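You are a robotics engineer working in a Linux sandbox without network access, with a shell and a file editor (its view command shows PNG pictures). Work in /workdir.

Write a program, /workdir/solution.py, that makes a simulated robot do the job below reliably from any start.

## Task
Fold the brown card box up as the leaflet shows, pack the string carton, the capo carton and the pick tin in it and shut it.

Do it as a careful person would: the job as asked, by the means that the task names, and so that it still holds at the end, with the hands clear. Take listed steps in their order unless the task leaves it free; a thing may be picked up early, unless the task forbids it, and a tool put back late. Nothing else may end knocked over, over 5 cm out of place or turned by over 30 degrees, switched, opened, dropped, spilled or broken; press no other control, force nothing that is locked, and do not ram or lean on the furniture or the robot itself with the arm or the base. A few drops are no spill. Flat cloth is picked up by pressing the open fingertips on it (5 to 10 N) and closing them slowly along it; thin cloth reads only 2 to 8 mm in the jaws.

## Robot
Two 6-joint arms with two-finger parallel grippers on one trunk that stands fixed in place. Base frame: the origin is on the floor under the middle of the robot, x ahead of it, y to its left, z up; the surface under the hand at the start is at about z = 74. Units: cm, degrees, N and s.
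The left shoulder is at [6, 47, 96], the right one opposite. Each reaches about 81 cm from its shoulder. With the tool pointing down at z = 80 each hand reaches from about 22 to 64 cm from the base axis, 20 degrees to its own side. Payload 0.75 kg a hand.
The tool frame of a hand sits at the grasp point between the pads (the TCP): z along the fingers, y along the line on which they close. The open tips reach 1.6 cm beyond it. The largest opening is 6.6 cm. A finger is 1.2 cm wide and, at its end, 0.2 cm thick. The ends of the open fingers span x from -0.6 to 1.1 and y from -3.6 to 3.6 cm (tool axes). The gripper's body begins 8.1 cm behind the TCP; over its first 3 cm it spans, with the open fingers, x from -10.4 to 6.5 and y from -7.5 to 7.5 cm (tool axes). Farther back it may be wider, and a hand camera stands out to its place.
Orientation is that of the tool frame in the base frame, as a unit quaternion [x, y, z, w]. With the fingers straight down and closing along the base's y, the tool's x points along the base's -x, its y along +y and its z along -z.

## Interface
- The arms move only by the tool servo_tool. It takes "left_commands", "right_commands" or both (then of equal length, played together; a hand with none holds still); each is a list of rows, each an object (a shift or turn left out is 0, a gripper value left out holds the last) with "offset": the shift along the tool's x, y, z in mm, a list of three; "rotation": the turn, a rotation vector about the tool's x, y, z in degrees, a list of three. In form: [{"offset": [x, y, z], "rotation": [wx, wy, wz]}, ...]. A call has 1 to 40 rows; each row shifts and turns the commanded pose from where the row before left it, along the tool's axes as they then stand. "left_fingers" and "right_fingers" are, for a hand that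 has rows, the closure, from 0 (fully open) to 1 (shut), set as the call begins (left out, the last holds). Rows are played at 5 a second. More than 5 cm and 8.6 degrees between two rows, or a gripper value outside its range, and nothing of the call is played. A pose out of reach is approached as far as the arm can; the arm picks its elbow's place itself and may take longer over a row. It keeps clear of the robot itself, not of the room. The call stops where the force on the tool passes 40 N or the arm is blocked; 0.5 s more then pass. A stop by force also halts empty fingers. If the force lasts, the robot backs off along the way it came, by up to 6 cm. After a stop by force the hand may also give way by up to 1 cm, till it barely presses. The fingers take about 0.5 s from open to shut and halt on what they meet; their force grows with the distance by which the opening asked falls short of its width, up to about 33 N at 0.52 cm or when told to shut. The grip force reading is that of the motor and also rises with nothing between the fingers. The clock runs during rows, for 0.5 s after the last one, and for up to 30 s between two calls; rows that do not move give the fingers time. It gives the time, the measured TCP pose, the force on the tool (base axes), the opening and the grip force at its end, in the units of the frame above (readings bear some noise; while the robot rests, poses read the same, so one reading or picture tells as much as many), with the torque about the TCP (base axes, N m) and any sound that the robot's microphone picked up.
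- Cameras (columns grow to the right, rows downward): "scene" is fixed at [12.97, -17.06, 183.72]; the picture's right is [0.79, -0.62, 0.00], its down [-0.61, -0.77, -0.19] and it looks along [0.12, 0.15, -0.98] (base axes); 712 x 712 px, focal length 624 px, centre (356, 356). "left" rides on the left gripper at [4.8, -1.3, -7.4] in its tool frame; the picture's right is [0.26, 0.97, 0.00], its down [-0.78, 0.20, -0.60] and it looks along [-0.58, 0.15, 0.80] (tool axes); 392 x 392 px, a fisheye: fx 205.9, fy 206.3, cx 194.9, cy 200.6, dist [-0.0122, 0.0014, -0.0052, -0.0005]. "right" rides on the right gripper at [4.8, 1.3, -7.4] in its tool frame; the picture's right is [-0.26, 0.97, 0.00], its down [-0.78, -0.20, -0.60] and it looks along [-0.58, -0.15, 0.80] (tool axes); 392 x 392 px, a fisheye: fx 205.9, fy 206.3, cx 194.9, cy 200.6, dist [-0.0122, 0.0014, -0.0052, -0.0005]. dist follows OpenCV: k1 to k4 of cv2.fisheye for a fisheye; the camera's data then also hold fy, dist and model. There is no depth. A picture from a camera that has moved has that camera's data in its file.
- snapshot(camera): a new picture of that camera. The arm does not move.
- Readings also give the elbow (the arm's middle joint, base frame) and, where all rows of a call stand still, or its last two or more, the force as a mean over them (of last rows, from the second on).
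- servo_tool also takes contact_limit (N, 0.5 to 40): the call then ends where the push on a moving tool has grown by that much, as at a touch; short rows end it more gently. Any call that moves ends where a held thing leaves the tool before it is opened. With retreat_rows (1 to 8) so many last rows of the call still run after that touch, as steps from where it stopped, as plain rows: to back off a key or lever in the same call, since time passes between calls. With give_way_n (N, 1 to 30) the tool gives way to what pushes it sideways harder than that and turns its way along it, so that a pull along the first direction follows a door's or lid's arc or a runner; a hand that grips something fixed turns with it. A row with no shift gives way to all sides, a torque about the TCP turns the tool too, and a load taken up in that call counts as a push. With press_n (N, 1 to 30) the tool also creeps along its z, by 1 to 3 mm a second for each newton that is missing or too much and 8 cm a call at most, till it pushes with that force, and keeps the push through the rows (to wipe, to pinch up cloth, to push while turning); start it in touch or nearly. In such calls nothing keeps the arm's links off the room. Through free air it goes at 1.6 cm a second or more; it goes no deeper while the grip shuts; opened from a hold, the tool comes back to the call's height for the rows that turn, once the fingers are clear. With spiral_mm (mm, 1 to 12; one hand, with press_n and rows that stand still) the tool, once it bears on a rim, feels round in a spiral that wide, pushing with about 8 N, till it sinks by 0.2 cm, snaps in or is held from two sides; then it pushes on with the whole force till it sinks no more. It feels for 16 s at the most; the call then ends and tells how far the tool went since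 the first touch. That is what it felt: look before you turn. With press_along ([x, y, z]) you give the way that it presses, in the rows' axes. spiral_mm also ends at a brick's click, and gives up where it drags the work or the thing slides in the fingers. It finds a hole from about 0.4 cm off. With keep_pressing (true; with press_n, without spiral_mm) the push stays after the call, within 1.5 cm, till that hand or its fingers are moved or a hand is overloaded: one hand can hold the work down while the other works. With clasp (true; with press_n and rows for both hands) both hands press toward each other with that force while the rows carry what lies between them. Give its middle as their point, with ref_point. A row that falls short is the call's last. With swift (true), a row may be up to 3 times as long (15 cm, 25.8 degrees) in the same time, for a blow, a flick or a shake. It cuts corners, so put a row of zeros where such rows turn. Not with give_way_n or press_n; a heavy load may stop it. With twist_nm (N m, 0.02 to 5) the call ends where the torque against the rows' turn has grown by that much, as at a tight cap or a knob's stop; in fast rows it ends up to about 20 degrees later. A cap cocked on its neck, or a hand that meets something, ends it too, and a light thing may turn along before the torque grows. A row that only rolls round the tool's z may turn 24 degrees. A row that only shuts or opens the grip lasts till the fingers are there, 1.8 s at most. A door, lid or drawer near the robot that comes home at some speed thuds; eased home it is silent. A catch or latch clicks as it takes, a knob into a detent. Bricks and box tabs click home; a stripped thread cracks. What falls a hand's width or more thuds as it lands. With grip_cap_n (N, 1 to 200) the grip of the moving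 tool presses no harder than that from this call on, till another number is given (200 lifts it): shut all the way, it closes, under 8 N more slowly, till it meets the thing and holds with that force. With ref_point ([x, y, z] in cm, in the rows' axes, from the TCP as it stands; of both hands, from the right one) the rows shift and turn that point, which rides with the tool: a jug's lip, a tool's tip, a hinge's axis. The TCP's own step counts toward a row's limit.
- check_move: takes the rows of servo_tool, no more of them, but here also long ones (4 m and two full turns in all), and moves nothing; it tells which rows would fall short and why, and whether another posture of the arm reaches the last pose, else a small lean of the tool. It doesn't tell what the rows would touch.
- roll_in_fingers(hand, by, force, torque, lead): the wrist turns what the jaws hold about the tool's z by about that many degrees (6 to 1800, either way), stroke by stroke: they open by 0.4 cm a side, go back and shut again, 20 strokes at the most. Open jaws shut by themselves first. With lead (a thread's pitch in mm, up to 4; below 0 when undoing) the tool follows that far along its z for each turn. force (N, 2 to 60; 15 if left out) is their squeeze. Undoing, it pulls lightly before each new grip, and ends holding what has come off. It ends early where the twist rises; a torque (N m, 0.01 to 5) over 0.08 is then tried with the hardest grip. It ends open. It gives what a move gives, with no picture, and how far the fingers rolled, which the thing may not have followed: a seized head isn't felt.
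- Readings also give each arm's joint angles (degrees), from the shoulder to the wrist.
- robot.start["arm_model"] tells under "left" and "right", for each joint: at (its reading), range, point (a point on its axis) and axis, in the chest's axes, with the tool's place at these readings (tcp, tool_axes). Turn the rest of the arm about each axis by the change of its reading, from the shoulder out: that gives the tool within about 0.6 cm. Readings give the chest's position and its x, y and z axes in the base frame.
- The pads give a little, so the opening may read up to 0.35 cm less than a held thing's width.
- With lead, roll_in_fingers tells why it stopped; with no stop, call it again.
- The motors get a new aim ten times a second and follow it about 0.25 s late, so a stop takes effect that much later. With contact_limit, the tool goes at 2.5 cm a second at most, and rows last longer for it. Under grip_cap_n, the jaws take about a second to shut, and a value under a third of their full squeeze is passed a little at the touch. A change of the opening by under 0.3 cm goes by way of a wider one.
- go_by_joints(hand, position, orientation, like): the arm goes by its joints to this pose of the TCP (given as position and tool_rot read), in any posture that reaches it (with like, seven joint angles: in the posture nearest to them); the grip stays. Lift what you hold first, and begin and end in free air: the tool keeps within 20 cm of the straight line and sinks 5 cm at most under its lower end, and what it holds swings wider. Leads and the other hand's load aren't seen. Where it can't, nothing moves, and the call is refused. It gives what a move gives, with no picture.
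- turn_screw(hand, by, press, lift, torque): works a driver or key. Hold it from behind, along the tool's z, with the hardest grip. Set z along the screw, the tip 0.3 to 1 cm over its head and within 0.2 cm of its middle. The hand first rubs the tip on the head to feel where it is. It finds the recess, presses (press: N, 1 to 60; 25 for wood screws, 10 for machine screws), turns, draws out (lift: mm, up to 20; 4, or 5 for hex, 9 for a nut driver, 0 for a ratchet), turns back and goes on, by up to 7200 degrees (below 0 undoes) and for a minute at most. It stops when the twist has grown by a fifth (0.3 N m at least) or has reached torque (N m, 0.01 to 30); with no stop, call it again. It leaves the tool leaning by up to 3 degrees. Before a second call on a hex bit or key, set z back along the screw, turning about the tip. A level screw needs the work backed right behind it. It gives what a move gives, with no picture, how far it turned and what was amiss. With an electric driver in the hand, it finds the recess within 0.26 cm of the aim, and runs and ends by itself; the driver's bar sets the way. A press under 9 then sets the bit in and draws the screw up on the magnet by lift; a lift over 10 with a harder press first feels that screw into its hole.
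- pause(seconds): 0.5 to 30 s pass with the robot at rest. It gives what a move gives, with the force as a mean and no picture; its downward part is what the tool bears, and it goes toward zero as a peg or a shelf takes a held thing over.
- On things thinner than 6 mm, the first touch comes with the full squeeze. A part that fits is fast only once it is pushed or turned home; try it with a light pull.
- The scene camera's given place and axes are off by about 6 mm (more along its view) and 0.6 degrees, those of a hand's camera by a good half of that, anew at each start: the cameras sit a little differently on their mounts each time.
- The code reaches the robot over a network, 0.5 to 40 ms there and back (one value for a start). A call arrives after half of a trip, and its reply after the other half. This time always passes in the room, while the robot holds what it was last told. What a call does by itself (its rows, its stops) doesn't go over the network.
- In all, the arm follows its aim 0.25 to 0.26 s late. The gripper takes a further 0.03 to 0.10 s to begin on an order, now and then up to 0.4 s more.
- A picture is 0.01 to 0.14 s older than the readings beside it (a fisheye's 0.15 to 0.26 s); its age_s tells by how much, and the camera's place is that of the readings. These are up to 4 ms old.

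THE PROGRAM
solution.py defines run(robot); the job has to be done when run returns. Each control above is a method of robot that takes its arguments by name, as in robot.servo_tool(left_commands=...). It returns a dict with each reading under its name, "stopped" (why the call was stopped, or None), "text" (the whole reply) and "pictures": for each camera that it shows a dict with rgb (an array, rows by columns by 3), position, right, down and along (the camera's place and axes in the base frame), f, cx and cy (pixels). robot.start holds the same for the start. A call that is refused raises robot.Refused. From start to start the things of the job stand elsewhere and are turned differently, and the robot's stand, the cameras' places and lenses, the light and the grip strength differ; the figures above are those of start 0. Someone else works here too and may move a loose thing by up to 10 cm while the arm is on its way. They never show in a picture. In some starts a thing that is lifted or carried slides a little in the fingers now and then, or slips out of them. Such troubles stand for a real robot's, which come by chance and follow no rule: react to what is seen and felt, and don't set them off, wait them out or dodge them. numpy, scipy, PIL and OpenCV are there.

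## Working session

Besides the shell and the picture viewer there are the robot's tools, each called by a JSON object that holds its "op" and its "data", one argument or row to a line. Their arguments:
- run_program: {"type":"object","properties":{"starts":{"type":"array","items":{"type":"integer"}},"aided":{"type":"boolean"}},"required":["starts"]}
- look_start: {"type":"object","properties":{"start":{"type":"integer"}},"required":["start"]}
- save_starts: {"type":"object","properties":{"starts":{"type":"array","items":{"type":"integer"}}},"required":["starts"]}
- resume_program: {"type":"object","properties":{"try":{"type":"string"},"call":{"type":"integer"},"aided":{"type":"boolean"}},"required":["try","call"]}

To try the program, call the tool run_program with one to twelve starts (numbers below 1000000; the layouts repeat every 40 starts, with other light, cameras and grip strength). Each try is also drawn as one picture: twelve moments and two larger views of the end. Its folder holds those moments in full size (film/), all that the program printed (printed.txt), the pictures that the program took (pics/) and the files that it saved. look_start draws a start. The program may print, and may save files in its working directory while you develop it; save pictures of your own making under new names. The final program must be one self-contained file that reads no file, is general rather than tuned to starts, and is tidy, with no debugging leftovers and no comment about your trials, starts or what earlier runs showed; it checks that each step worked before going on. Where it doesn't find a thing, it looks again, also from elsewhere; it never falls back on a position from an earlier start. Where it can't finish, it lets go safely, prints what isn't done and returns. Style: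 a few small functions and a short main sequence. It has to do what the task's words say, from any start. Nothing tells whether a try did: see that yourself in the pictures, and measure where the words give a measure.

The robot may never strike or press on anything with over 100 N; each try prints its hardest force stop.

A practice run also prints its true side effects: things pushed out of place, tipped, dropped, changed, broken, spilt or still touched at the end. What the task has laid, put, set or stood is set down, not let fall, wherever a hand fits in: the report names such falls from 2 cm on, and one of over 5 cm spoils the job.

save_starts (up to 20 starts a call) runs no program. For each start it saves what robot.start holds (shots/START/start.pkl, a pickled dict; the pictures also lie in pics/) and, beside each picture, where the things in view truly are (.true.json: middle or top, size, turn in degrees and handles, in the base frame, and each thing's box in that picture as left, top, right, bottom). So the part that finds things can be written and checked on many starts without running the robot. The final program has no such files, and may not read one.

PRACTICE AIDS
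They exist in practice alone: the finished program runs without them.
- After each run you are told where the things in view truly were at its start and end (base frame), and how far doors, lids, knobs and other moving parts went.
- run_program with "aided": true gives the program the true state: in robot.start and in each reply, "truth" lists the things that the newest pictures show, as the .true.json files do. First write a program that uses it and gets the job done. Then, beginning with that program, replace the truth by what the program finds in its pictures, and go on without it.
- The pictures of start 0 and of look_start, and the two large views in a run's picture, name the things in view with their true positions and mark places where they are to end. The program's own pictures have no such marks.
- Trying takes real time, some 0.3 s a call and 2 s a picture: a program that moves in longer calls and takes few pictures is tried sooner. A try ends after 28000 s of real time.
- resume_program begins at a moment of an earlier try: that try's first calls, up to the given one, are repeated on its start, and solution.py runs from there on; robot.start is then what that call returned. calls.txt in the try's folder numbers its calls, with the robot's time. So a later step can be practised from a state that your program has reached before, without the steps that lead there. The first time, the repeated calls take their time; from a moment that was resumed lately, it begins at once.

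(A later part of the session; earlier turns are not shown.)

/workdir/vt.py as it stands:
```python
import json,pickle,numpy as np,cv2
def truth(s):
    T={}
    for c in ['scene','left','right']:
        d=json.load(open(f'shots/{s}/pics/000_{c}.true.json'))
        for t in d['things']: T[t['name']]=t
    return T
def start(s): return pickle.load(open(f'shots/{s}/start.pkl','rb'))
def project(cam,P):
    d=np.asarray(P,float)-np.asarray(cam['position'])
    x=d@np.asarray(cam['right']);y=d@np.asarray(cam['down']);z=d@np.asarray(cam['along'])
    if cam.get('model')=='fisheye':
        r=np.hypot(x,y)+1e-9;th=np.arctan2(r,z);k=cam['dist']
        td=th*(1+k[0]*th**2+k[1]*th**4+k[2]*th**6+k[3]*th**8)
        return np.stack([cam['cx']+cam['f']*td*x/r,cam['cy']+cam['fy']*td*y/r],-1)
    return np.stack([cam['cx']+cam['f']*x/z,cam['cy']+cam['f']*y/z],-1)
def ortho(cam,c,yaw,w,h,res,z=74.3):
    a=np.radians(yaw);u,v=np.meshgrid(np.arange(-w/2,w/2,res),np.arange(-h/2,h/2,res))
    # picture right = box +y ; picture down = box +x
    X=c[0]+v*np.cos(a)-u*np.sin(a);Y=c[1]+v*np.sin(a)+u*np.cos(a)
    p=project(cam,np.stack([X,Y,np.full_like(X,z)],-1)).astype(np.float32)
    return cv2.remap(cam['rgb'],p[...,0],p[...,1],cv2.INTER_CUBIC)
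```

{"op": "run_program", "data": {
  "starts": [32],
  "aided": true
}}

```text
start 32: the program ran to its end; ended at 18 s after 25 calls; force stops 0; side effects: none; picture: runs/003_start32/film.png
truly, at the start (base frame, cm): brown card box middle [35.5, 6.3, 74.1], turned 168.0 degrees; string carton middle [36.6, -40.9, 74.8], turned -72.0 degrees; brown card box inside top [35.5, 6.1, 74.3], turned 168.0 degrees; capo carton middle [50.9, -27.3, 74.8], turned -43.0 degrees; pick tin middle [30.6, 34.7, 74.8], turned -61.0 degrees; brown card box front wall middle [37.8, 17.4, 74.1], turned to -0.0 degrees (shut 90.0, open 0.0); brown card box right side middle [23.5, 8.8, 74.1], turned to 0.0 degrees (shut 90.0, open 0.0); brown card box wall top middle [38.4, 20.3, 74.1], turned to -0.0 degrees (shut 90.0, open 0.0); brown card box right front ear middle [25.8, 19.8, 74.1], turned to -0.0 degrees (shut 90.0, open 0.0); brown card box back wall middle [33.2, -4.8, 74.1], turned to -0.0 degrees (shut 90.0, open 0.0); brown card box left side middle [47.6, 3.8, 74.1], turned to 0.0 degrees (shut 90.0, open 0.0); brown card box inner wall middle [39.0, 23.2, 74.1], turned to -0.0 degrees (shut 90.0, open 0.0); brown card box lid middle [31.0, -15.4, 74.1], turned to 0.0 degrees (shut 90.0, open 0.0); brown card box left front ear middle [49.8, 14.8, 74.1], turned to -0.0 degrees (shut 90.0, open 0.0); brown card box right lid wing middle [19.9, -13.5, 74.1], turned to 0.0 degrees (shut 90.0, open 0.0); brown card box right back ear middle [21.2, -2.3, 74.1], turned to 0.0 degrees (shut 90.0, open 0.0)
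truly, at the end (base frame, cm): brown card box middle [35.5, 6.3, 74.1], turned 168.0 degrees; string carton middle [36.6, -40.9, 74.8], turned -72.0 degrees; brown card box inside top [35.5, 6.1, 74.3], turned 168.0 degrees; capo carton middle [50.9, -27.3, 74.8], turned -43.0 degrees; pick tin middle [30.6, 34.7, 74.8], turned -61.0 degrees; brown card box front wall middle [37.8, 17.4, 74.1], turned to -0.0 degrees (shut 90.0, open 0.0); brown card box right side middle [23.5, 8.8, 74.1], turned to 0.0 degrees (shut 90.0, open 0.0); brown card box wall top middle [38.4, 20.3, 74.1], turned to -0.0 degrees (shut 90.0, open 0.0); brown card box right front ear middle [25.8, 19.8, 74.1], turned to -0.0 degrees (shut 90.0, open 0.0); brown card box back wall middle [33.2, -4.8, 74.1], turned to -0.0 degrees (shut 90.0, open 0.0); brown card box left side middle [47.6, 3.8, 74.1], turned to 0.0 degrees (shut 90.0, open 0.0); brown card box inner wall middle [39.0, 23.2, 74.1], turned to -0.0 degrees (shut 90.0, open 0.0); brown card box left front ear middle [49.8, 14.8, 74.1], turned to -0.0 degrees (shut 90.0, open 0.0); brown card box lid middle [31.0, -15.4, 74.1], turned to 0.0 degrees (shut 90.0, open 0.0); brown card box right back ear middle [21.2, -2.3, 74.1], turned to 0.0 degrees (shut 90.0, open 0.0); brown card box right lid wing middle [19.9, -13.5, 74.1], turned to 0.0 degrees (shut 90.0, open 0.0)
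truly, parts that move: brown card box front wall turns from 90 (shut) to 0 (open) degrees: -0 at the start, -0 to -0 on the way, -0 at the end; brown card box right side turns from 90 (shut) to 0 (open) degrees: 0 at the start, 0 to 0 on the way, 0 at the end; brown card box wall top turns from 90 (shut) to 0 (open) degrees: -0 at the start, -0 to -0 on the way, -0 at the end; brown card box right front ear turns from 90 (shut) to 0 (open) degrees: -0 at the start, -0 to -0 on the way, -0 at the end; brown card box back wall turns from 90 (shut) to 0 (open) degrees: -0 at the start, -0 to -0 on the way, -0 at the end; brown card box left side turns from 90 (shut) to 0 (open) degrees: 0 at the start, 0 to 0 on the way, 0 at the end; brown card box inner wall turns from 90 (shut) to 0 (open) degrees: -0 at the start, -0 to -0 on the way, -0 at the end; brown card box lid turns from 90 (shut) to 0 (open) degrees: 0 at the start, 0 to 0 on the way, 0 at the end
9] [6.8, -8.5, 1.4] [53.4, 24.7, 0.0, 68.3, 0.1, 88.6, 53.2]
2.4 [34.17, 8.93, 99.09] [0.002, 1.0, 0.01, -0.009] [6.9, -8.4, 1.9]
3.4 [34.09, 9.06, 95.64] [0.002, 1.0, 0.006, -0.005] [2.9, -3.6, 2.1] [53.5, 24.7, 0.0, 75.1, 0.1, 81.1, 53.2]
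4.1 [34.08, 9.06, 95.59] [0.002, 1.0, 0.006, -0.005] [3.0, -4.8, 2.5]
5.0 [34.09, 9.01, 92.13] [0.002, 1.0, 0.002, -0.002] [0.1, -0.3, 4.0] [53.5, 26.1, 0.0, 79.9, 0.1, 74.4, 53.2]
5.8 [34.09, 9.01, 92.08] [0.002, 1.0, 0.002, -0.002] [0.4, -0.3, 1.7]
6.5 [34.02, 9.14, 91.8] [0.002, 1.0, 0.004, -0.004] [1.8, -3.0, 2.1]
7.2 [33.9, 9.33, 91.56] [0.002, 1.0, 0.006, -0.005] [2.5, -5.0, 1.4]
8.0 [33.9, 9.51, 91.31] [0.003, 1.0, 0.008, -0.007] [3.1, -6.4, 0.6]
8.7 [33.98, 9.72, 91.21] [0.003, 1.0, 0.009, -0.008] [4.9, -7.9, -0.2]
9.4 [33.94, 9.97, 91.03] [0.003, 1.0, 0.012, -0.01] [5.2, -9.3, -1.4]
10.2 [33.95, 10.21, 90.99] [0.003, 1.0, 0.012, -0.01] [5.0, -8.5, 0.0]
10.9 [33.95, 10.21, 90.99] [0.003, 1.0, 0.012, -0.01] [2.7, -3.7, -1.5]
11.6 [33.93, 10.25, 91.05] [0.002, 1.0, 0.012, -0.011] [-1.6, 2.5, -3.2]
12.3 [34.02, 10.11, 91.3] [0.003, 1.0, 0.01, -0.009] [-2.6, 5.1, -1.1]
13.1 [34.16, 9.93, 91.55] [0.002, 1.0, 0.008, -0.007] [-4.9, 7.2, -1.5]
13.8 [34.17, 9.74, 91.71] [0.002, 1.0, 0.007, -0.006] [-4.4, 8.0, -0.6]
14.6 [34.15, 9.54, 91.74] [0.002, 1.0, 0.007, -0.006] [-3.8, 7.7, -2.0]
15.5 [34.16, 9.56, 94.46] [0.002, 1.0, 0.017, -0.013] [-0.1, 0.1, -3.3]
16.4 [34.26, 9.42, 98.44] [0.002, 1.0, 0.017, -0.013] [0.1, 0.4, -3.7]
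17.4 [34.38, 9.2, 102.94] [0.002, 1.0, 0.011, -0.01] [-2.5, 5.1, -4.1]
left hand would fall short: row 1 (row 1: the arm is stretched; short by 36.7 cm and 0.0 degrees; no clear posture reaches the last pose from here)
taken
dict_keys(['stopped', 'text', 'taken', 'truth', 'pictures'])
[{'name': 'brown card box', 'centre': [35.5, 6.3, 74.1], 'size': [19.3, 17.3, 0.3], 'yaw': 168.0, 'tilt': 0, 'foot_top_z': [74.0, 74.3]}, {'name': 'string carton', 'centre': [36.6, -40.9, 74.8], 'size': [9.5, 5.0, 1.7], 'yaw': -72.0, 'tilt': 0, 'foot_top_z': [74.0, 75.7]}]
dict_keys(['stopped', 'text', 't', 'left_position', 'left_tool_rot', 'left_wrist_force', 'left_mean force', 'left_moment', 'left_gripper_width', 'left_finger_force', 'left_joint angles', 'left_elbow', 'right_position', 'right_tool_rot', 'right_wrist_force', 'right_mean force', 'right_moment', 'right_gripper_width', 'right_finger_force', 'right_joint angles', 'right_elbow', 'chest position', 'chest axes', 'truth', 'pictures']) 16
['Refused', 'start']
```

```bash
cd /workdir; ls runs/003_start32 runs/003_start32/*/; head -30 runs/003_start32/printed.txt | cut -c1-400; head -5 runs/003_start32/calls.txt; python3 -c "
from vt import *
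print(start(32)['text'][:200])"
```

```text
runs/003_start32:
calls.txt
film
film.png
pics
printed.txt
solution.py

runs/003_start32/film/:
00_0s.png
01_0s.png
02_5s.png
03_5s.png
04_10s.png
05_10s.png
06_16s.png
07_16s.png
08_17s.png
09_17s.png
10_18s.png
11_18s.png

runs/003_start32/pics/:
000_left.json
000_left.png
000_right.json
000_right.png
000_scene.json
000_scene.png
027_scene.json
027_scene.png
dict_keys(['stopped', 'text', 't', 'left_position', 'left_tool_rot', 'left_wrist_force', 'left_moment', 'left_gripper_width', 'left_finger_force', 'left_joint angles', 'left_elbow', 'right_position', 'right_tool_rot', 'right_wrist_force', 'right_moment', 'right_gripper_width', 'right_finger_force', 'right_joint angles', 'right_elbow', 'chest position', 'chest axes', 'truth', 'pictures', 'arm_model
t: 0.8
left_position: [34.24, 8.87, 103.52]
left_tool_rot: [0.002, 1.0, 0.008, -0.006]
left_wrist_force: [2.4, -3.9, 2.1]
left_mean force: [-0.56, 0.04, -0.25]
left_moment: [0.08, -0.02, -0.02]
left_gripper_width: 6.58
left_finger_force: 0.1
left_joint angles: [53.4, 24.7, 0.0, 60.0, 0.1, 96.4, 53.2]
left_elbow: [16.79, 32.81, 120.89]
right_position: [26.64, -11.33, 107.42]
right_tool_rot: [-0.002, 1.0, -0.006, -0.004]
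right_wrist_force: [1.7, 4.8, 3.6]
right_mean force: [1.5, 3.17, 2.05]
right_moment: [-0.13, -0.01, -0.06]
right_gripper_width: 6.58
right_finger_force: 0.0
right_joint angles: [59.9, 11.2, 0.0, 72.8, 0.1, 96.8, 59.7]
right_elbow: [11.95, -36.82, 123.98]
left joints allow a turn about the tool's z of: [220.0, -120.0]
chest position: [0.0, 0.02, 96.0]
chest axes: [[1.0, 0.0, 0.0], [0.0, 1.0, 0.0], [0.0, 0.0, 1.0]]
dict_keys(['stopped', 'text', 't', 'left_position', 'left_tool_rot', 'left_wrist_force', 'left_mean force', 'left_moment', 'left_gripper_width', 'left_finger_force', 'left_joint angles', 'left_elbow', 'right_position', 'right_tool_rot', 'right_wrist_force', 'right_mean force', 'right_moment', 'right_gripper_width', 'right_finger_force', 'right_joint angles', 'right_elbow', "left joints allow a tur
1.7 [34.19, 8.95, 99.17] [0.002, 1.0, 0.011, -0.009] [6.8, -8.5, 1.4] [53.4, 24.7, 0.0, 68.3, 0.1, 88.6, 53.2]
2.4 [34.17, 8.93, 99.09] [0.002, 1.0, 0.01, -0.009] [6.9, -8.4, 1.9]
3.4 [34.09, 9.06, 95.64] [0.002, 1.0, 0.006, -0.005] [2.9, -3.6, 2.1] [53.5, 24.7, 0.0, 75.1, 0.1, 81.1, 53.2]
4.1 [34.08, 9.06, 95.59] [0.002, 1.0, 0.006, -0.005] [3.0, -4.8, 2.5]
5.0 [34.09, 9.01, 92.13] [0.002, 1.0, 0.002, -0.002] [0.1, -0.3, 4.0] [53.5, 26.1, 0.0, 79.9, 0.1, 74.4, 53.2]
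5.8 [34.09, 9.01, 92.08] [0.002, 1.0, 0.002, -0.002] [0.4, -0.3, 1.7]
1 0.8 s servo_tool
2 1.7 s servo_tool
3 2.4 s servo_tool
4 3.4 s servo_tool
5 4.1 s servo_tool
t: 0.0
left_position: [34.19, 8.93, 103.52]
left_tool_rot: [0.002, 1.0, 0.01, -0.007]
left_wrist_force: [-0.4, 0.1, -0.1]
left_moment: [-0.01, -0.03, 0.0]
left_gripper_width: 6.58
left_finger_force: 0
```

```bash
cd /workdir
cat > kin.py <<'E'
import numpy as np
from scipy.spatial.transform import Rotation as Rot

SIGN = {"left": 1.0, "right": -1.0}


def rx(a):
    c, s = np.cos(np.radians(a)), np.sin(np.radians(a))
    return np.array([[1, 0, 0], [0, c, -s], [0, s, c]])


def ry(a):
    c, s = np.cos(np.radians(a)), np.sin(np.radians(a))
    return np.array([[c, 0, s], [0, 1, 0], [-s, 0, c]])


def rz(a):
    c, s = np.cos(np.radians(a)), np.sin(np.radians(a))
    return np.array([[c, -s, 0], [s, c, 0], [0, 0, 1]])


def frame(R=np.eye(3), p=(0, 0, 0)):
    T = np.eye(4)
    T[:3, :3], T[:3, 3] = R, p
    return T


def unit(v):
    v = np.asarray(v, float)
    return v / np.linalg.norm(v)


def rotvec(R):
    return Rot.from_matrix(R).as_rotvec(degrees=True)


def turn(v):
    return Rot.from_rotvec(v, degrees=True).as_matrix()


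def forward(side, q):
    s = SIGN[side]
    base = rz(-s * q[0])
    R = base @ ry(q[1] + q[2]) @ rz(-s * q[3]) @ ry(q[4]) @ rz(-s * q[5])
    wrist = base @ (ry(q[1]) @ [6, 0, 30] + ry(q[1] + q[2]) @ [0, 0, 30])
    return frame(R, np.array([6, 47 * s, 96]) + wrist + 20 * R[:, 2])


def inverse(side, T):
    s = SIGN[side]
    w = T[:3, 3] - 20 * T[:3, 2] - [6, 47 * s, 96]
    az = np.degrees(np.arctan2(w[1], w[0]))
    d, upper = np.linalg.norm(w), np.hypot(6, 30)
    a = np.degrees(np.arccos(np.clip((upper ** 2 + d * d - 900) / (2 * upper * d), -1, 1)))
    b = np.degrees(np.arccos(np.clip((900 + d * d - upper ** 2) / (60 * d), -1, 1)))
    lean = np.degrees(np.arctan2(np.hypot(w[0], w[1]), w[2]))
    q2 = lean - a - np.degrees(np.arctan2(6, 30))
    M = (rz(az) @ ry(lean + b)).T @ T[:3, :3]
    return np.array([-s * az, q2, lean + b - q2, -s * np.degrees(np.arctan2(M[1, 2], M[0, 2])),
                     np.degrees(np.arccos(np.clip(M[2, 2], -1, 1))), -s * np.degrees(np.arctan2(M[2, 1], -M[2, 0]))])


def jacobian(side, q):
    T = forward(side, q)
    J = np.zeros((6, 6))
    for j in range(6):
        U = forward(side, q + 0.01 * np.eye(6)[j])
        J[:3, j] = (U[:3, 3] - T[:3, 3]) / 0.01
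        J[3:, j] = rotvec(U[:3, :3] @ T[:3, :3].T) / 0.01
    return J


def read_pose(r, side):
    return frame(Rot.from_quat(r[side + "_tool_rot"]).as_matrix(), r[side + "_position"])


def read_joints(r, side):
    return np.delete(r[side + "_joint angles"], 2)


def tool(z, x):
    z = unit(z)
    y = unit(np.cross(z, x))
    return np.column_stack([np.cross(y, z), y, z])


def between(A, B, u):
    return frame(turn(u * rotvec(B[:3, :3] @ A[:3, :3].T)) @ A[:3, :3], A[:3, 3] + u * (B[:3, 3] - A[:3, 3]))


def gap(A, B):
    return np.linalg.norm(A[:3, 3] - B[:3, 3]), np.linalg.norm(rotvec(A[:3, :3].T @ B[:3, :3]))


def row(A, B):
    return {"offset": list(10 * A[:3, :3].T @ (B[:3, 3] - A[:3, 3])), "rotation": list(rotvec(A[:3, :3].T @ B[:3, :3]))}
E
python3 -c "
from kin import *;from vt import *
np.set_printoptions(precision=2,suppress=True)
for s in [0,5,21]:
  st=start(s)
  for side in SIGN:
    T=read_pose(st,side);q=read_joints(st,side)
    print(gap(T,forward(side,q)),inverse(side,T)-q)
    c=st['pictures'][side];print(T[:3,:3].T@(c['position']-T[:3,3]),T[:3,:3].T@c['along'],T[:3,:3].T@c['right'],c['f'],c['cx'],c['cy'],c['dist'],c['rgb'].shape)
"
cat > e2.py <<'E'
import pickle
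LOG=[]
def run(robot):
    cmd={s:read_pose(robot.start,s) for s in SIGN}
    def go(tg,pics=(),**kw):
        n=max(int(np.ceil(max(gap(cmd[s],T)[0]/3,gap(cmd[s],T)[1]/6))) for s,T in tg.items());n=max(n,1)
        a={}
        for s,T in tg.items():
            P=[between(cmd[s],T,i/n) for i in range(n+1)]
            a[s+'_commands']=[row(P[i],P[i+1]) for i in range(n)]+[row(T,T)]*4
            cmd[s]=T
        r=robot.servo_tool(**a,**kw)
        if r['stopped']: print('stopped',r['stopped'])
        e={'cmd':dict(cmd),'r':{k:v for k,v in r.items() if k!='pictures'},'pics':{}}
        for c in pics: e['pics'][c]=robot.snapshot(camera=c)['pictures'][c]
        LOG.append(e)
    rng=np.random.default_rng(1)
    def P(p,tilt,az,roll): return frame(rz(az)@ry(180-tilt)@rz(roll),p)
    go({'left':P([30,25,100],0,-45,0),'right':P([30,-45,100],0,0,0)},['scene'])
    go({'right':P([30,-50,100],0,0,-90)},['scene'])
    go({'right':P([30,-50,100],0,0,-90)},['scene','right'],right_fingers=1)
    go({'right':P([30,-50,100],0,0,0)},['scene'])
    go({'right':P([30,-30,100],0,0,0)},right_fingers=0)
    for side,s in SIGN.items():
        for i in range(14):
            while 1:
                T=P([rng.uniform(30,42),rng.uniform(-5,22)*s+5,rng.uniform(82,95)],rng.uniform(0,45),-s*rng.uniform(40,110),rng.uniform(-90,90))
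                q=inverse(side,T)
                if q[2]>30 and q[4]>20 and abs(q[5])<150: break
            go({side:T},[side])
            for k in range(2):
                go({side:frame(T[:3,:3]@turn(rng.normal(0,2,3)),T[:3,3]+rng.normal(0,0.7,3))})
        go({side:P([30,35*s,100],0,-45*s,0)})
    pickle.dump(LOG,open('log.pkl','wb'))
E
cat kin.py e2.py > solution.py
```

```text
(np.float64(0.0456403188492788), np.float64(0.11979519950423816)) [ 0.07 -0.09  0.08 -0.08 -0.02  0.14]
[ 4.88 -1.23 -7.53] [-0.58  0.15  0.8 ] [0.26 0.97 0.  ] 205.9 194.9 200.6 [-0.01  0.   -0.01 -0.  ] (392, 392, 3)
(np.float64(0.08493595209649592), np.float64(0.13047301563025918)) [ 0.05 -0.14  0.05 -0.07  0.01  0.12]
[ 4.9   1.32 -7.44] [-0.58 -0.15  0.8 ] [-0.26  0.97  0.  ] 205.9 194.9 200.6 [-0.01  0.   -0.01 -0.  ] (392, 392, 3)
(np.float64(0.08599600410121452), np.float64(0.1075818268116656)) [-0.01 -0.15  0.1  -0.07 -0.02  0.06]
[ 4.84 -1.32 -7.47] [-0.58  0.15  0.8 ] [0.26 0.97 0.  ] 205.9 194.9 200.6 [-0.01  0.   -0.01 -0.  ] (392, 392, 3)
(np.float64(0.054539488246992666), np.float64(0.06756785379641683)) [ 0.06 -0.11  0.11  0.01 -0.06  0.03]
[ 4.8   1.25 -7.43] [-0.58 -0.15  0.8 ] [-0.26  0.97  0.  ] 205.9 194.9 200.6 [-0.01  0.   -0.01 -0.  ] (392, 392, 3)
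(np.float64(0.07335987297098084), np.float64(0.05816427119351983)) [-0.01 -0.08 -0.   -0.01  0.12 -0.06]
[ 4.91 -1.27 -7.5 ] [-0.58  0.16  0.8 ] [ 0.26  0.97 -0.  ] 205.9 194.9 200.6 [-0.01  0.   -0.01 -0.  ] (392, 392, 3)
(np.float64(0.08778638267447773), np.float64(0.08668984043719423)) [ 0.02 -0.14  0.1  -0.06  0.05  0.08]
[ 4.91  1.35 -7.43] [-0.58 -0.15  0.8 ] [-0.26  0.97 -0.  ] 205.9 194.9 200.6 [-0.01  0.   -0.01 -0.  ] (392, 392, 3)
```

{"op": "run_program", "data": {
  "starts": [21],
  "aided": true
}}

```text
start 21: the program ran to its end; ended at 218 s after 124 calls; force stops 0; side effects: none; picture: runs/004_start21/film.png
truly, at the start (base frame, cm): brown card box middle [40.1, 16.6, 74.1], turned 164.0 degrees; string carton middle [37.9, -32.8, 74.8], turned -96.0 degrees; brown card box inside top [40.0, 16.4, 74.3], turned 164.0 degrees; capo carton middle [52.4, -17.4, 74.8], turned -3.0 degrees; pick tin middle [42.3, 43.7, 74.8], turned 119.0 degrees; brown card box lid middle [33.8, -4.7, 74.1], turned to 0.0 degrees (shut 90.0, open 0.0); brown card box lid flap middle [30.9, -14.6, 74.1], turned to 0.0 degrees (shut 90.0, open 0.0); brown card box left lid wing middle [44.6, -8.2, 74.1], turned to 0.0 degrees (shut 90.0, open 0.0); brown card box wall top middle [44.1, 30.3, 74.1], turned to -0.0 degrees (shut 90.0, open 0.0); brown card box front wall middle [43.2, 27.4, 74.1], turned to -0.0 degrees (shut 90.0, open 0.0); brown card box inner wall middle [44.9, 33.1, 74.1], turned to -0.0 degrees (shut 90.0, open 0.0); brown card box right lid wing middle [22.9, -1.8, 74.1], turned to 0.0 degrees (shut 90.0, open 0.0); brown card box back wall middle [36.9, 5.7, 74.1], turned to -0.0 degrees (shut 90.0, open 0.0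); brown card box right front ear middle [31.4, 30.8, 74.1], turned to -0.0 degrees (shut 90.0, open 0.0); brown card box left front ear middle [55.0, 23.9, 74.1], turned to -0.0 degrees (shut 90.0, open 0.0); brown card box left back ear middle [48.7, 2.3, 74.1], turned to 0.0 degrees (shut 90.0, open 0.0)
truly, at the end (base frame, cm): brown card box middle [40.1, 16.6, 74.1], turned 164.0 degrees; string carton middle [37.9, -32.8, 74.8], turned -96.0 degrees; brown card box inside top [40.0, 16.4, 74.3], turned 164.0 degrees; capo carton middle [52.4, -17.4, 74.8], turned -3.0 degrees; pick tin middle [42.3, 43.7, 74.8], turned 119.0 degrees; brown card box right front ear middle [31.4, 30.8, 74.1], turned to -0.0 degrees (shut 90.0, open 0.0); brown card box wall top middle [44.1, 30.3, 74.1], turned to -0.0 degrees (shut 90.0, open 0.0); brown card box right side middle [28.2, 20.0, 74.1], turned to 0.0 degrees (shut 90.0, open 0.0); brown card box inner wall middle [44.9, 33.1, 74.1], turned to -0.0 degrees (shut 90.0, open 0.0); brown card box front wall middle [43.2, 27.4, 74.1], turned to -0.0 degrees (shut 90.0, open 0.0); brown card box lid flap middle [30.9, -14.6, 74.1], turned to 0.0 degrees (shut 90.0, open 0.0); brown card box right back ear middle [25.1, 9.2, 74.1], turned to 0.0 degrees (shut 90.0, open 0.0); brown card box left front ear middle [55.0, 23.9, 74.1], turned to -0.0 degrees (shut 90.0, open 0.0); brown card box back wall middle [36.9, 5.7, 74.1], turned to -0.0 degrees (shut 90.0, open 0.0); brown card box left lid wing middle [44.6, -8.2, 74.1], turned to 0.0 degrees (shut 90.0, open 0.0); brown card box lid middle [33.8, -4.7, 74.1], turned to 0.0 degrees (shut 90.0, open 0.0)
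truly, parts that move: brown card box lid turns from 90 (shut) to 0 (open) degrees: 0 at the start, 0 to 0 on the way, 0 at the end; brown card box lid flap turns from 90 (shut) to 0 (open) degrees: 0 at the start, 0 to 0 on the way, 0 at the end; brown card box left lid wing turns from 90 (shut) to 0 (open) degrees: 0 at the start, 0 to 0 on the way, 0 at the end; brown card box wall top turns from 90 (shut) to 0 (open) degrees: -0 at the start, -0 to -0 on the way, -0 at the end; brown card box front wall turns from 90 (shut) to 0 (open) degrees: -0 at the start, -0 to -0 on the way, -0 at the end; brown card box inner wall turns from 90 (shut) to 0 (open) degrees: -0 at the start, -0 to -0 on the way, -0 at the end; brown card box right lid wing turns from 90 (shut) to 0 (open) degrees: 0 at the start, 0 to 0 on the way, 0 at the end; brown card box back wall turns from 90 (shut) to 0 (open) degrees: -0 at the start, -0 to -0 on the way, -0 at the end
```

```bash
cd /workdir; ls runs/004_start21; cat runs/004_start21/printed.txt; cat > t2.py <<'E'
from kin import *;from vt import *
L=pickle.load(open('runs/004_start21/log.pkl','rb'))
ims=[]
for e in L[:4]:
    c=e['pics']['scene'];T=read_pose(e['r'],'right')
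    im=c['rgb'].copy()
    p=project(c,T[:3,3]);
    k=3
    im=cv2.resize(im,None,fx=1,fy=1)
    for z in (1.6,0,-4,-8):
      for d,col in (([0,0,z],(255,0,0)),):
        u=project(c,T[:3,3]+T[:3,:3]@d);cv2.circle(im,tuple(int(v) for v in u),2,col,-1)
    ims.append(im)
cv2.imwrite('v/a.png',np.vstack([np.hstack(ims[:2]),np.hstack(ims[2:])])[...,::-1])
ims=[e['pics'][s]['rgb'] for e in L for s in ('left','right') if s in e['pics']]
cv2.imwrite('v/b.png',np.vstack([np.hstack(ims[i:i+4]) for i in (0,4,16)])[...,::-1])
E
python3 t2.py
```

```text
calls.txt
film
film.png
log.pkl
pics
printed.txt
solution.py
```

View /workdir/v/a.png

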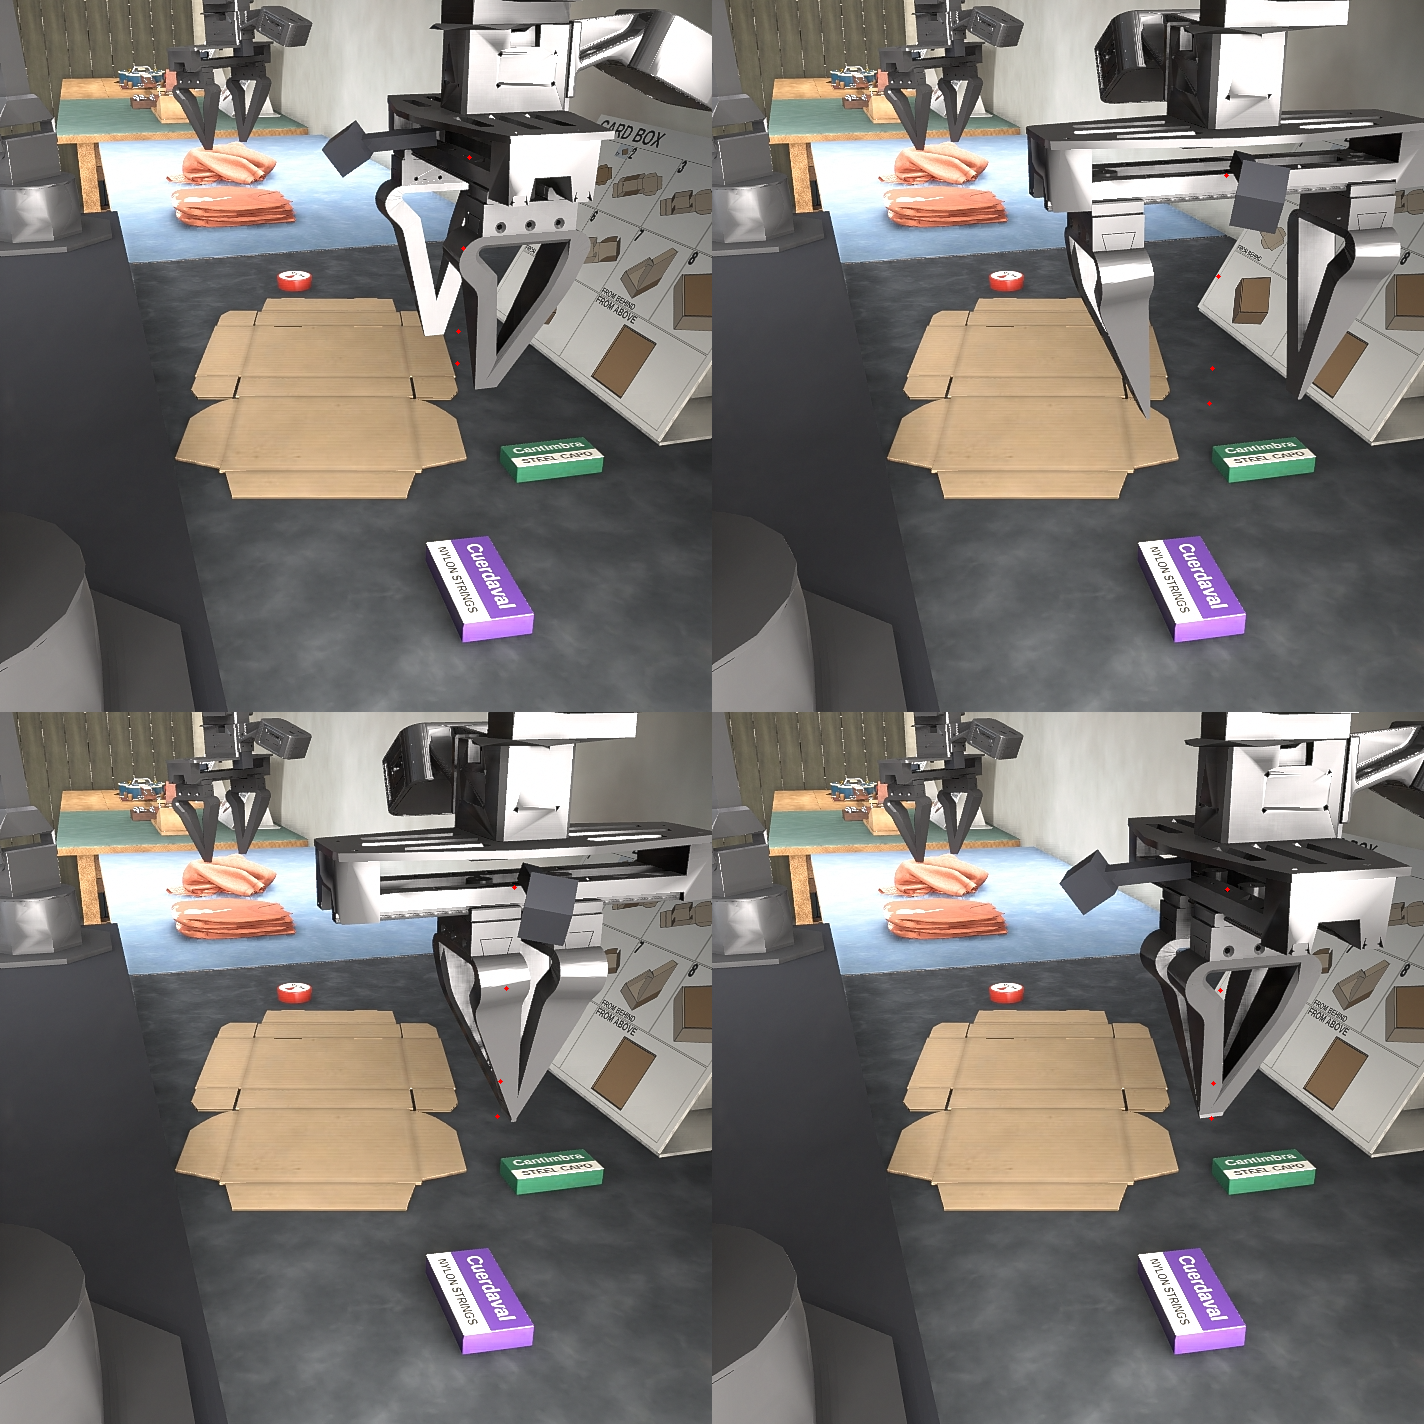

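View /workdir/v/b.png

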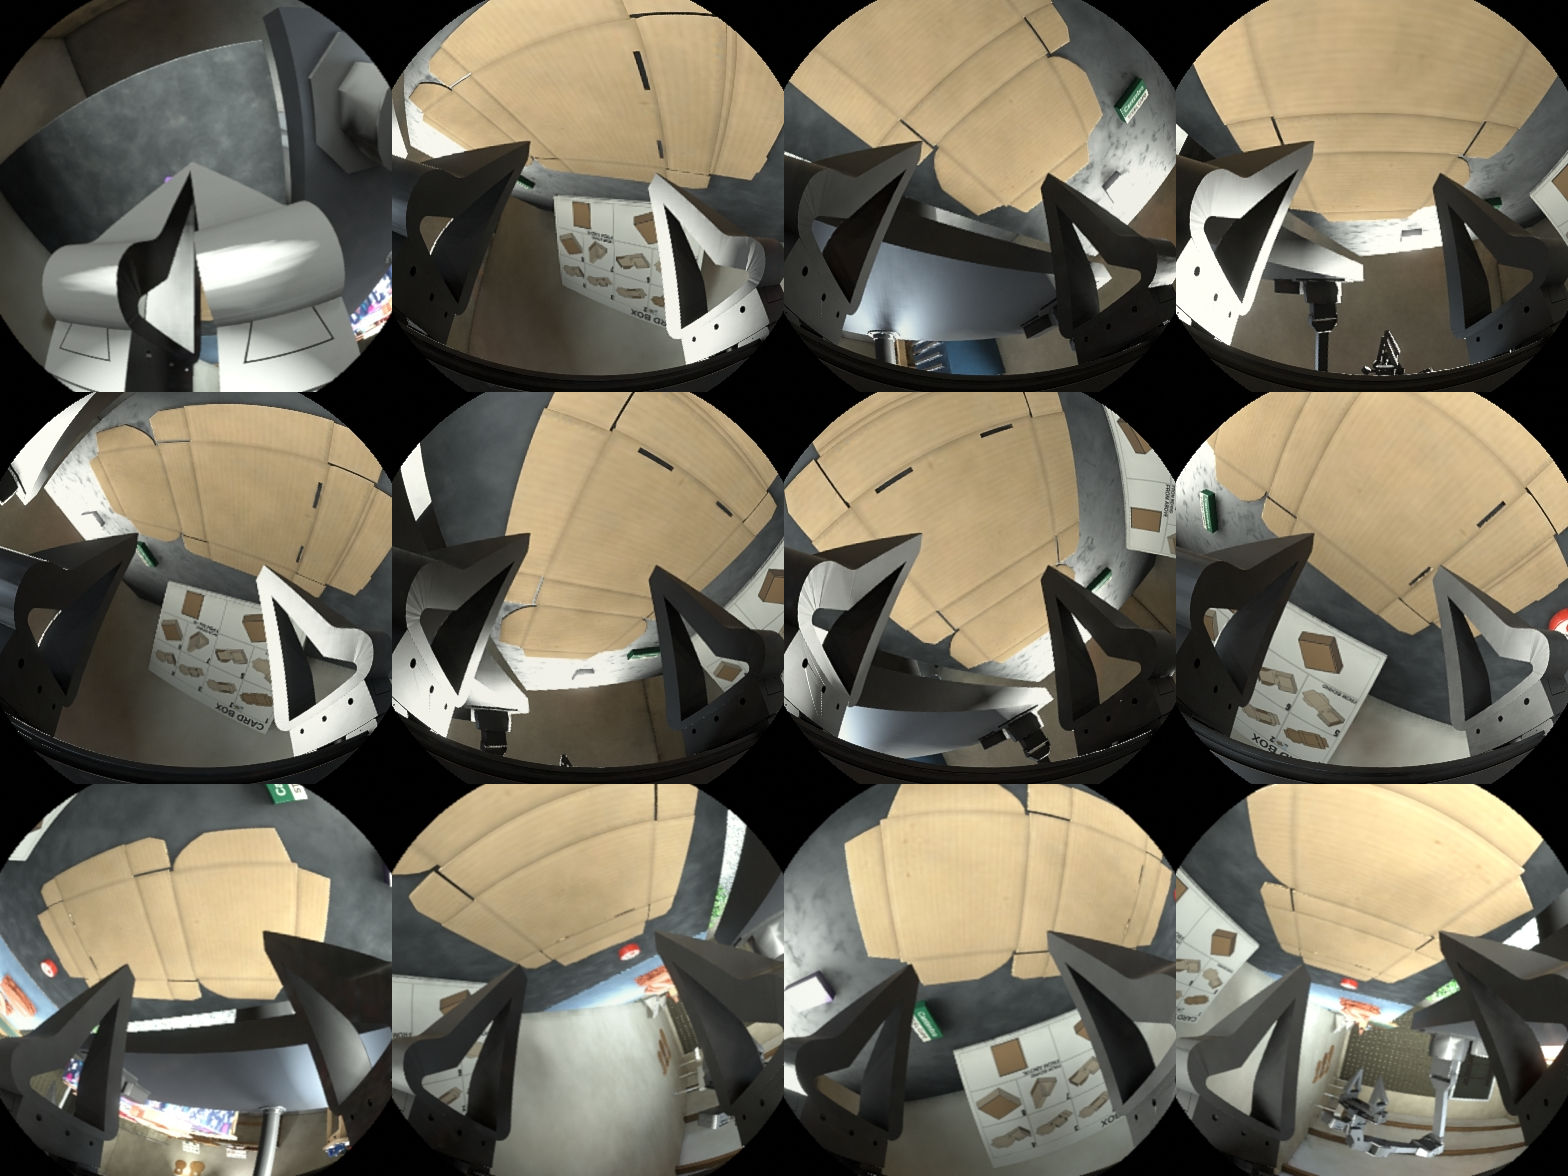

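```bash
cd /workdir; cat > t3.py <<'E'
from kin import *;from vt import *
np.set_printoptions(precision=2,suppress=True,linewidth=200)
L=pickle.load(open('runs/004_start21/log.pkl','rb'))
for side in SIGN:
  prev=None;E=[];TA=[];D=[]
  for e in L:
    qc=inverse(side,e['cmd'][side]);q=read_joints(e['r'],side)
    if prev is not None and np.abs(qc-prev).max()>0:
        J=jacobian(side,q);J[:3]*=0.01*180/np.pi
        tau=J.T@np.r_[e['r'][side+'_mean force'],e['r'][side+'_moment']]
        E.append(q-qc);TA.append(tau);D.append(qc-prev)
        if side=='left' and len(E)<14: print(qc-prev,q-qc,tau,read_pose(e['r'],side)[:3,3]-e['cmd'][side][:3,3])
    prev=qc
  E,TA,D=map(np.array,(E,TA,D))
  for j in range(6):
    big=np.abs(D[:,j])>2
    A=np.c_[np.sign(D[big,j]),np.ones(big.sum())];c=np.linalg.lstsq(A,E[big,j],rcond=None)[0]
    k=np.polyfit(E[:,j],TA[:,j],1)
    print(side,j,'lag,bias',c,'res',np.std(E[big,j]-A@c).round(2),'k Nm/deg',k,'res',np.std(TA[:,j]-np.polyval(k,E[:,j])).round(2))
E
python3 t3.py
```

```text
[ -20.94   14.38   33.66  101.2   -51.11 -118.09] [ 0.43 -0.38 -0.22  1.5  -0.13 -1.32] [ 0.08 -0.91 -1.09  0.19  0.23  0.02] [ 0.24 -0.27  0.51]
[ 0.76 -1.12 -0.76 -4.31 -2.18  4.53] [-0.23  0.64  0.44  1.51  0.25 -1.75] [-0.31  1.61  1.47 -0.22 -0.47  0.  ] [-0.27  0.22 -0.43]
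[-0.24  1.6   0.69  8.12  0.94 -6.79] [ 0.01 -0.26 -0.25  1.19 -0.09 -1.06] [-0.07 -0.94 -0.29  0.07  0.14  0.03] [ 0.3  -0.05  0.34]
[  32.67   10.11  -49.56 -100.09   31.5    14.83] [-0.06 -0.27  0.71 -0.93 -0.49  0.81] [-0.11  0.56  2.59  0.01  1.58  0.1 ] [ 0.15  0.39 -0.11]
[-2.17 -2.6   4.86  7.65 -5.63 -6.53] [ 0.21  1.22 -0.55 -1.08 -0.26  0.64] [-0.03  0.   -2.6   0.16 -1.65  0.03] [ 0.21 -0.06 -0.7 ]
[ -0.07   5.94 -11.6   -6.58  13.94   4.84] [ 0.38 -0.32  0.75 -0.9  -0.4   0.2 ] [ 0.26  0.71  2.76  0.    1.67 -0.03] [-0.15  0.22 -0.11]
[-14.4    2.51  21.66  34.59 -24.39   1.69] [ 0.08 -0.13 -1.01 -0.9   0.09  0.31] [-0.02 -1.35 -1.23  0.2  -0.17 -0.02] [ 0.47 -0.26  0.53]
[-0.88  0.72  0.43  3.65  0.1  -3.84] [ 0.26 -0.15 -0.73 -0.95 -0.11  0.85] [ 0.16 -1.15 -0.71  0.2  -0.01  0.03] [ 0.25 -0.26  0.4 ]
[ 1.45 -1.08  0.28 -6.54 -0.02  5.76] [-0.1   0.93 -0.81 -0.91 -0.09  0.39] [-0.73  0.4  -1.51  0.05 -1.15 -0.05] [ 0.34  0.07 -0.37]
[ -9.77 -36.08  30.35  14.27  -6.64  63.32] [-0.03  0.81 -0.76  0.22  0.05 -1.03] [-0.44  0.33 -1.65  0.22 -0.96 -0.05] [ 0.33 -0.23  0.06]
[ 0.49 -0.71  1.32  0.14 -0.21  1.96] [-0.32  0.82 -0.68  0.28 -0.24 -0.79] [-0.72  0.29 -1.61  0.14 -0.92 -0.06] [ 0.51 -0.03  0.02]
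[-2.89  1.23 -1.77 -0.96  3.11  0.11] [ 0.27 -0.11  0.38  0.04 -0.25 -0.3 ] [ 0.79  0.34  2.02 -0.23  0.93  0.05] [-0.23  0.03 -0.1 ]
[ 15.07  16.15  -5.95 -38.47  -9.37 -24.76] [-0.21 -0.16  0.03 -0.98  0.12  0.46] [-0.11  0.43  2.24 -0.14  1.03 -0.01] [0.14 0.27 0.12]
left 0 lag,bias [-0.22 -0.07] res 0.13 k Nm/deg [ 0.54 -0.03] res 0.31
left 1 lag,bias [-0.6   0.41] res 0.31 k Nm/deg [0.34 0.11] res 0.75
left 2 lag,bias [-0.46 -0.13] res 0.38 k Nm/deg [3.28 0.77] res 1.01
left 3 lag,bias [-0.01 -0.35] res 0.75 k Nm/deg [0.01 0.02] res 0.16
left 4 lag,bias [-0.08 -0.02] res 0.23 k Nm/deg [-1.59  0.05] res 1.16
left 5 lag,bias [-0.3   0.05] res 0.61 k Nm/deg [ 0.03 -0.  ] res 0.06
right 0 lag,bias [-0.27 -0.14] res 0.21 k Nm/deg [0.45 0.06] res 0.28
right 1 lag,bias [-0.52  0.26] res 0.38 k Nm/deg [0.26 0.45] res 0.79
right 2 lag,bias [-0.36 -0.14] res 0.38 k Nm/deg [2.82 0.72] res 1.69
right 3 lag,bias [-0.05 -0.01] res 0.53 k Nm/deg [ 0.06 -0.02] res 0.14
right 4 lag,bias [-0.06  0.07] res 0.26 k Nm/deg [0.84 0.35] res 1.4
right 5 lag,bias [-0.16 -0.14] res 0.49 k Nm/deg [ 0.05 -0.  ] res 0.06
```

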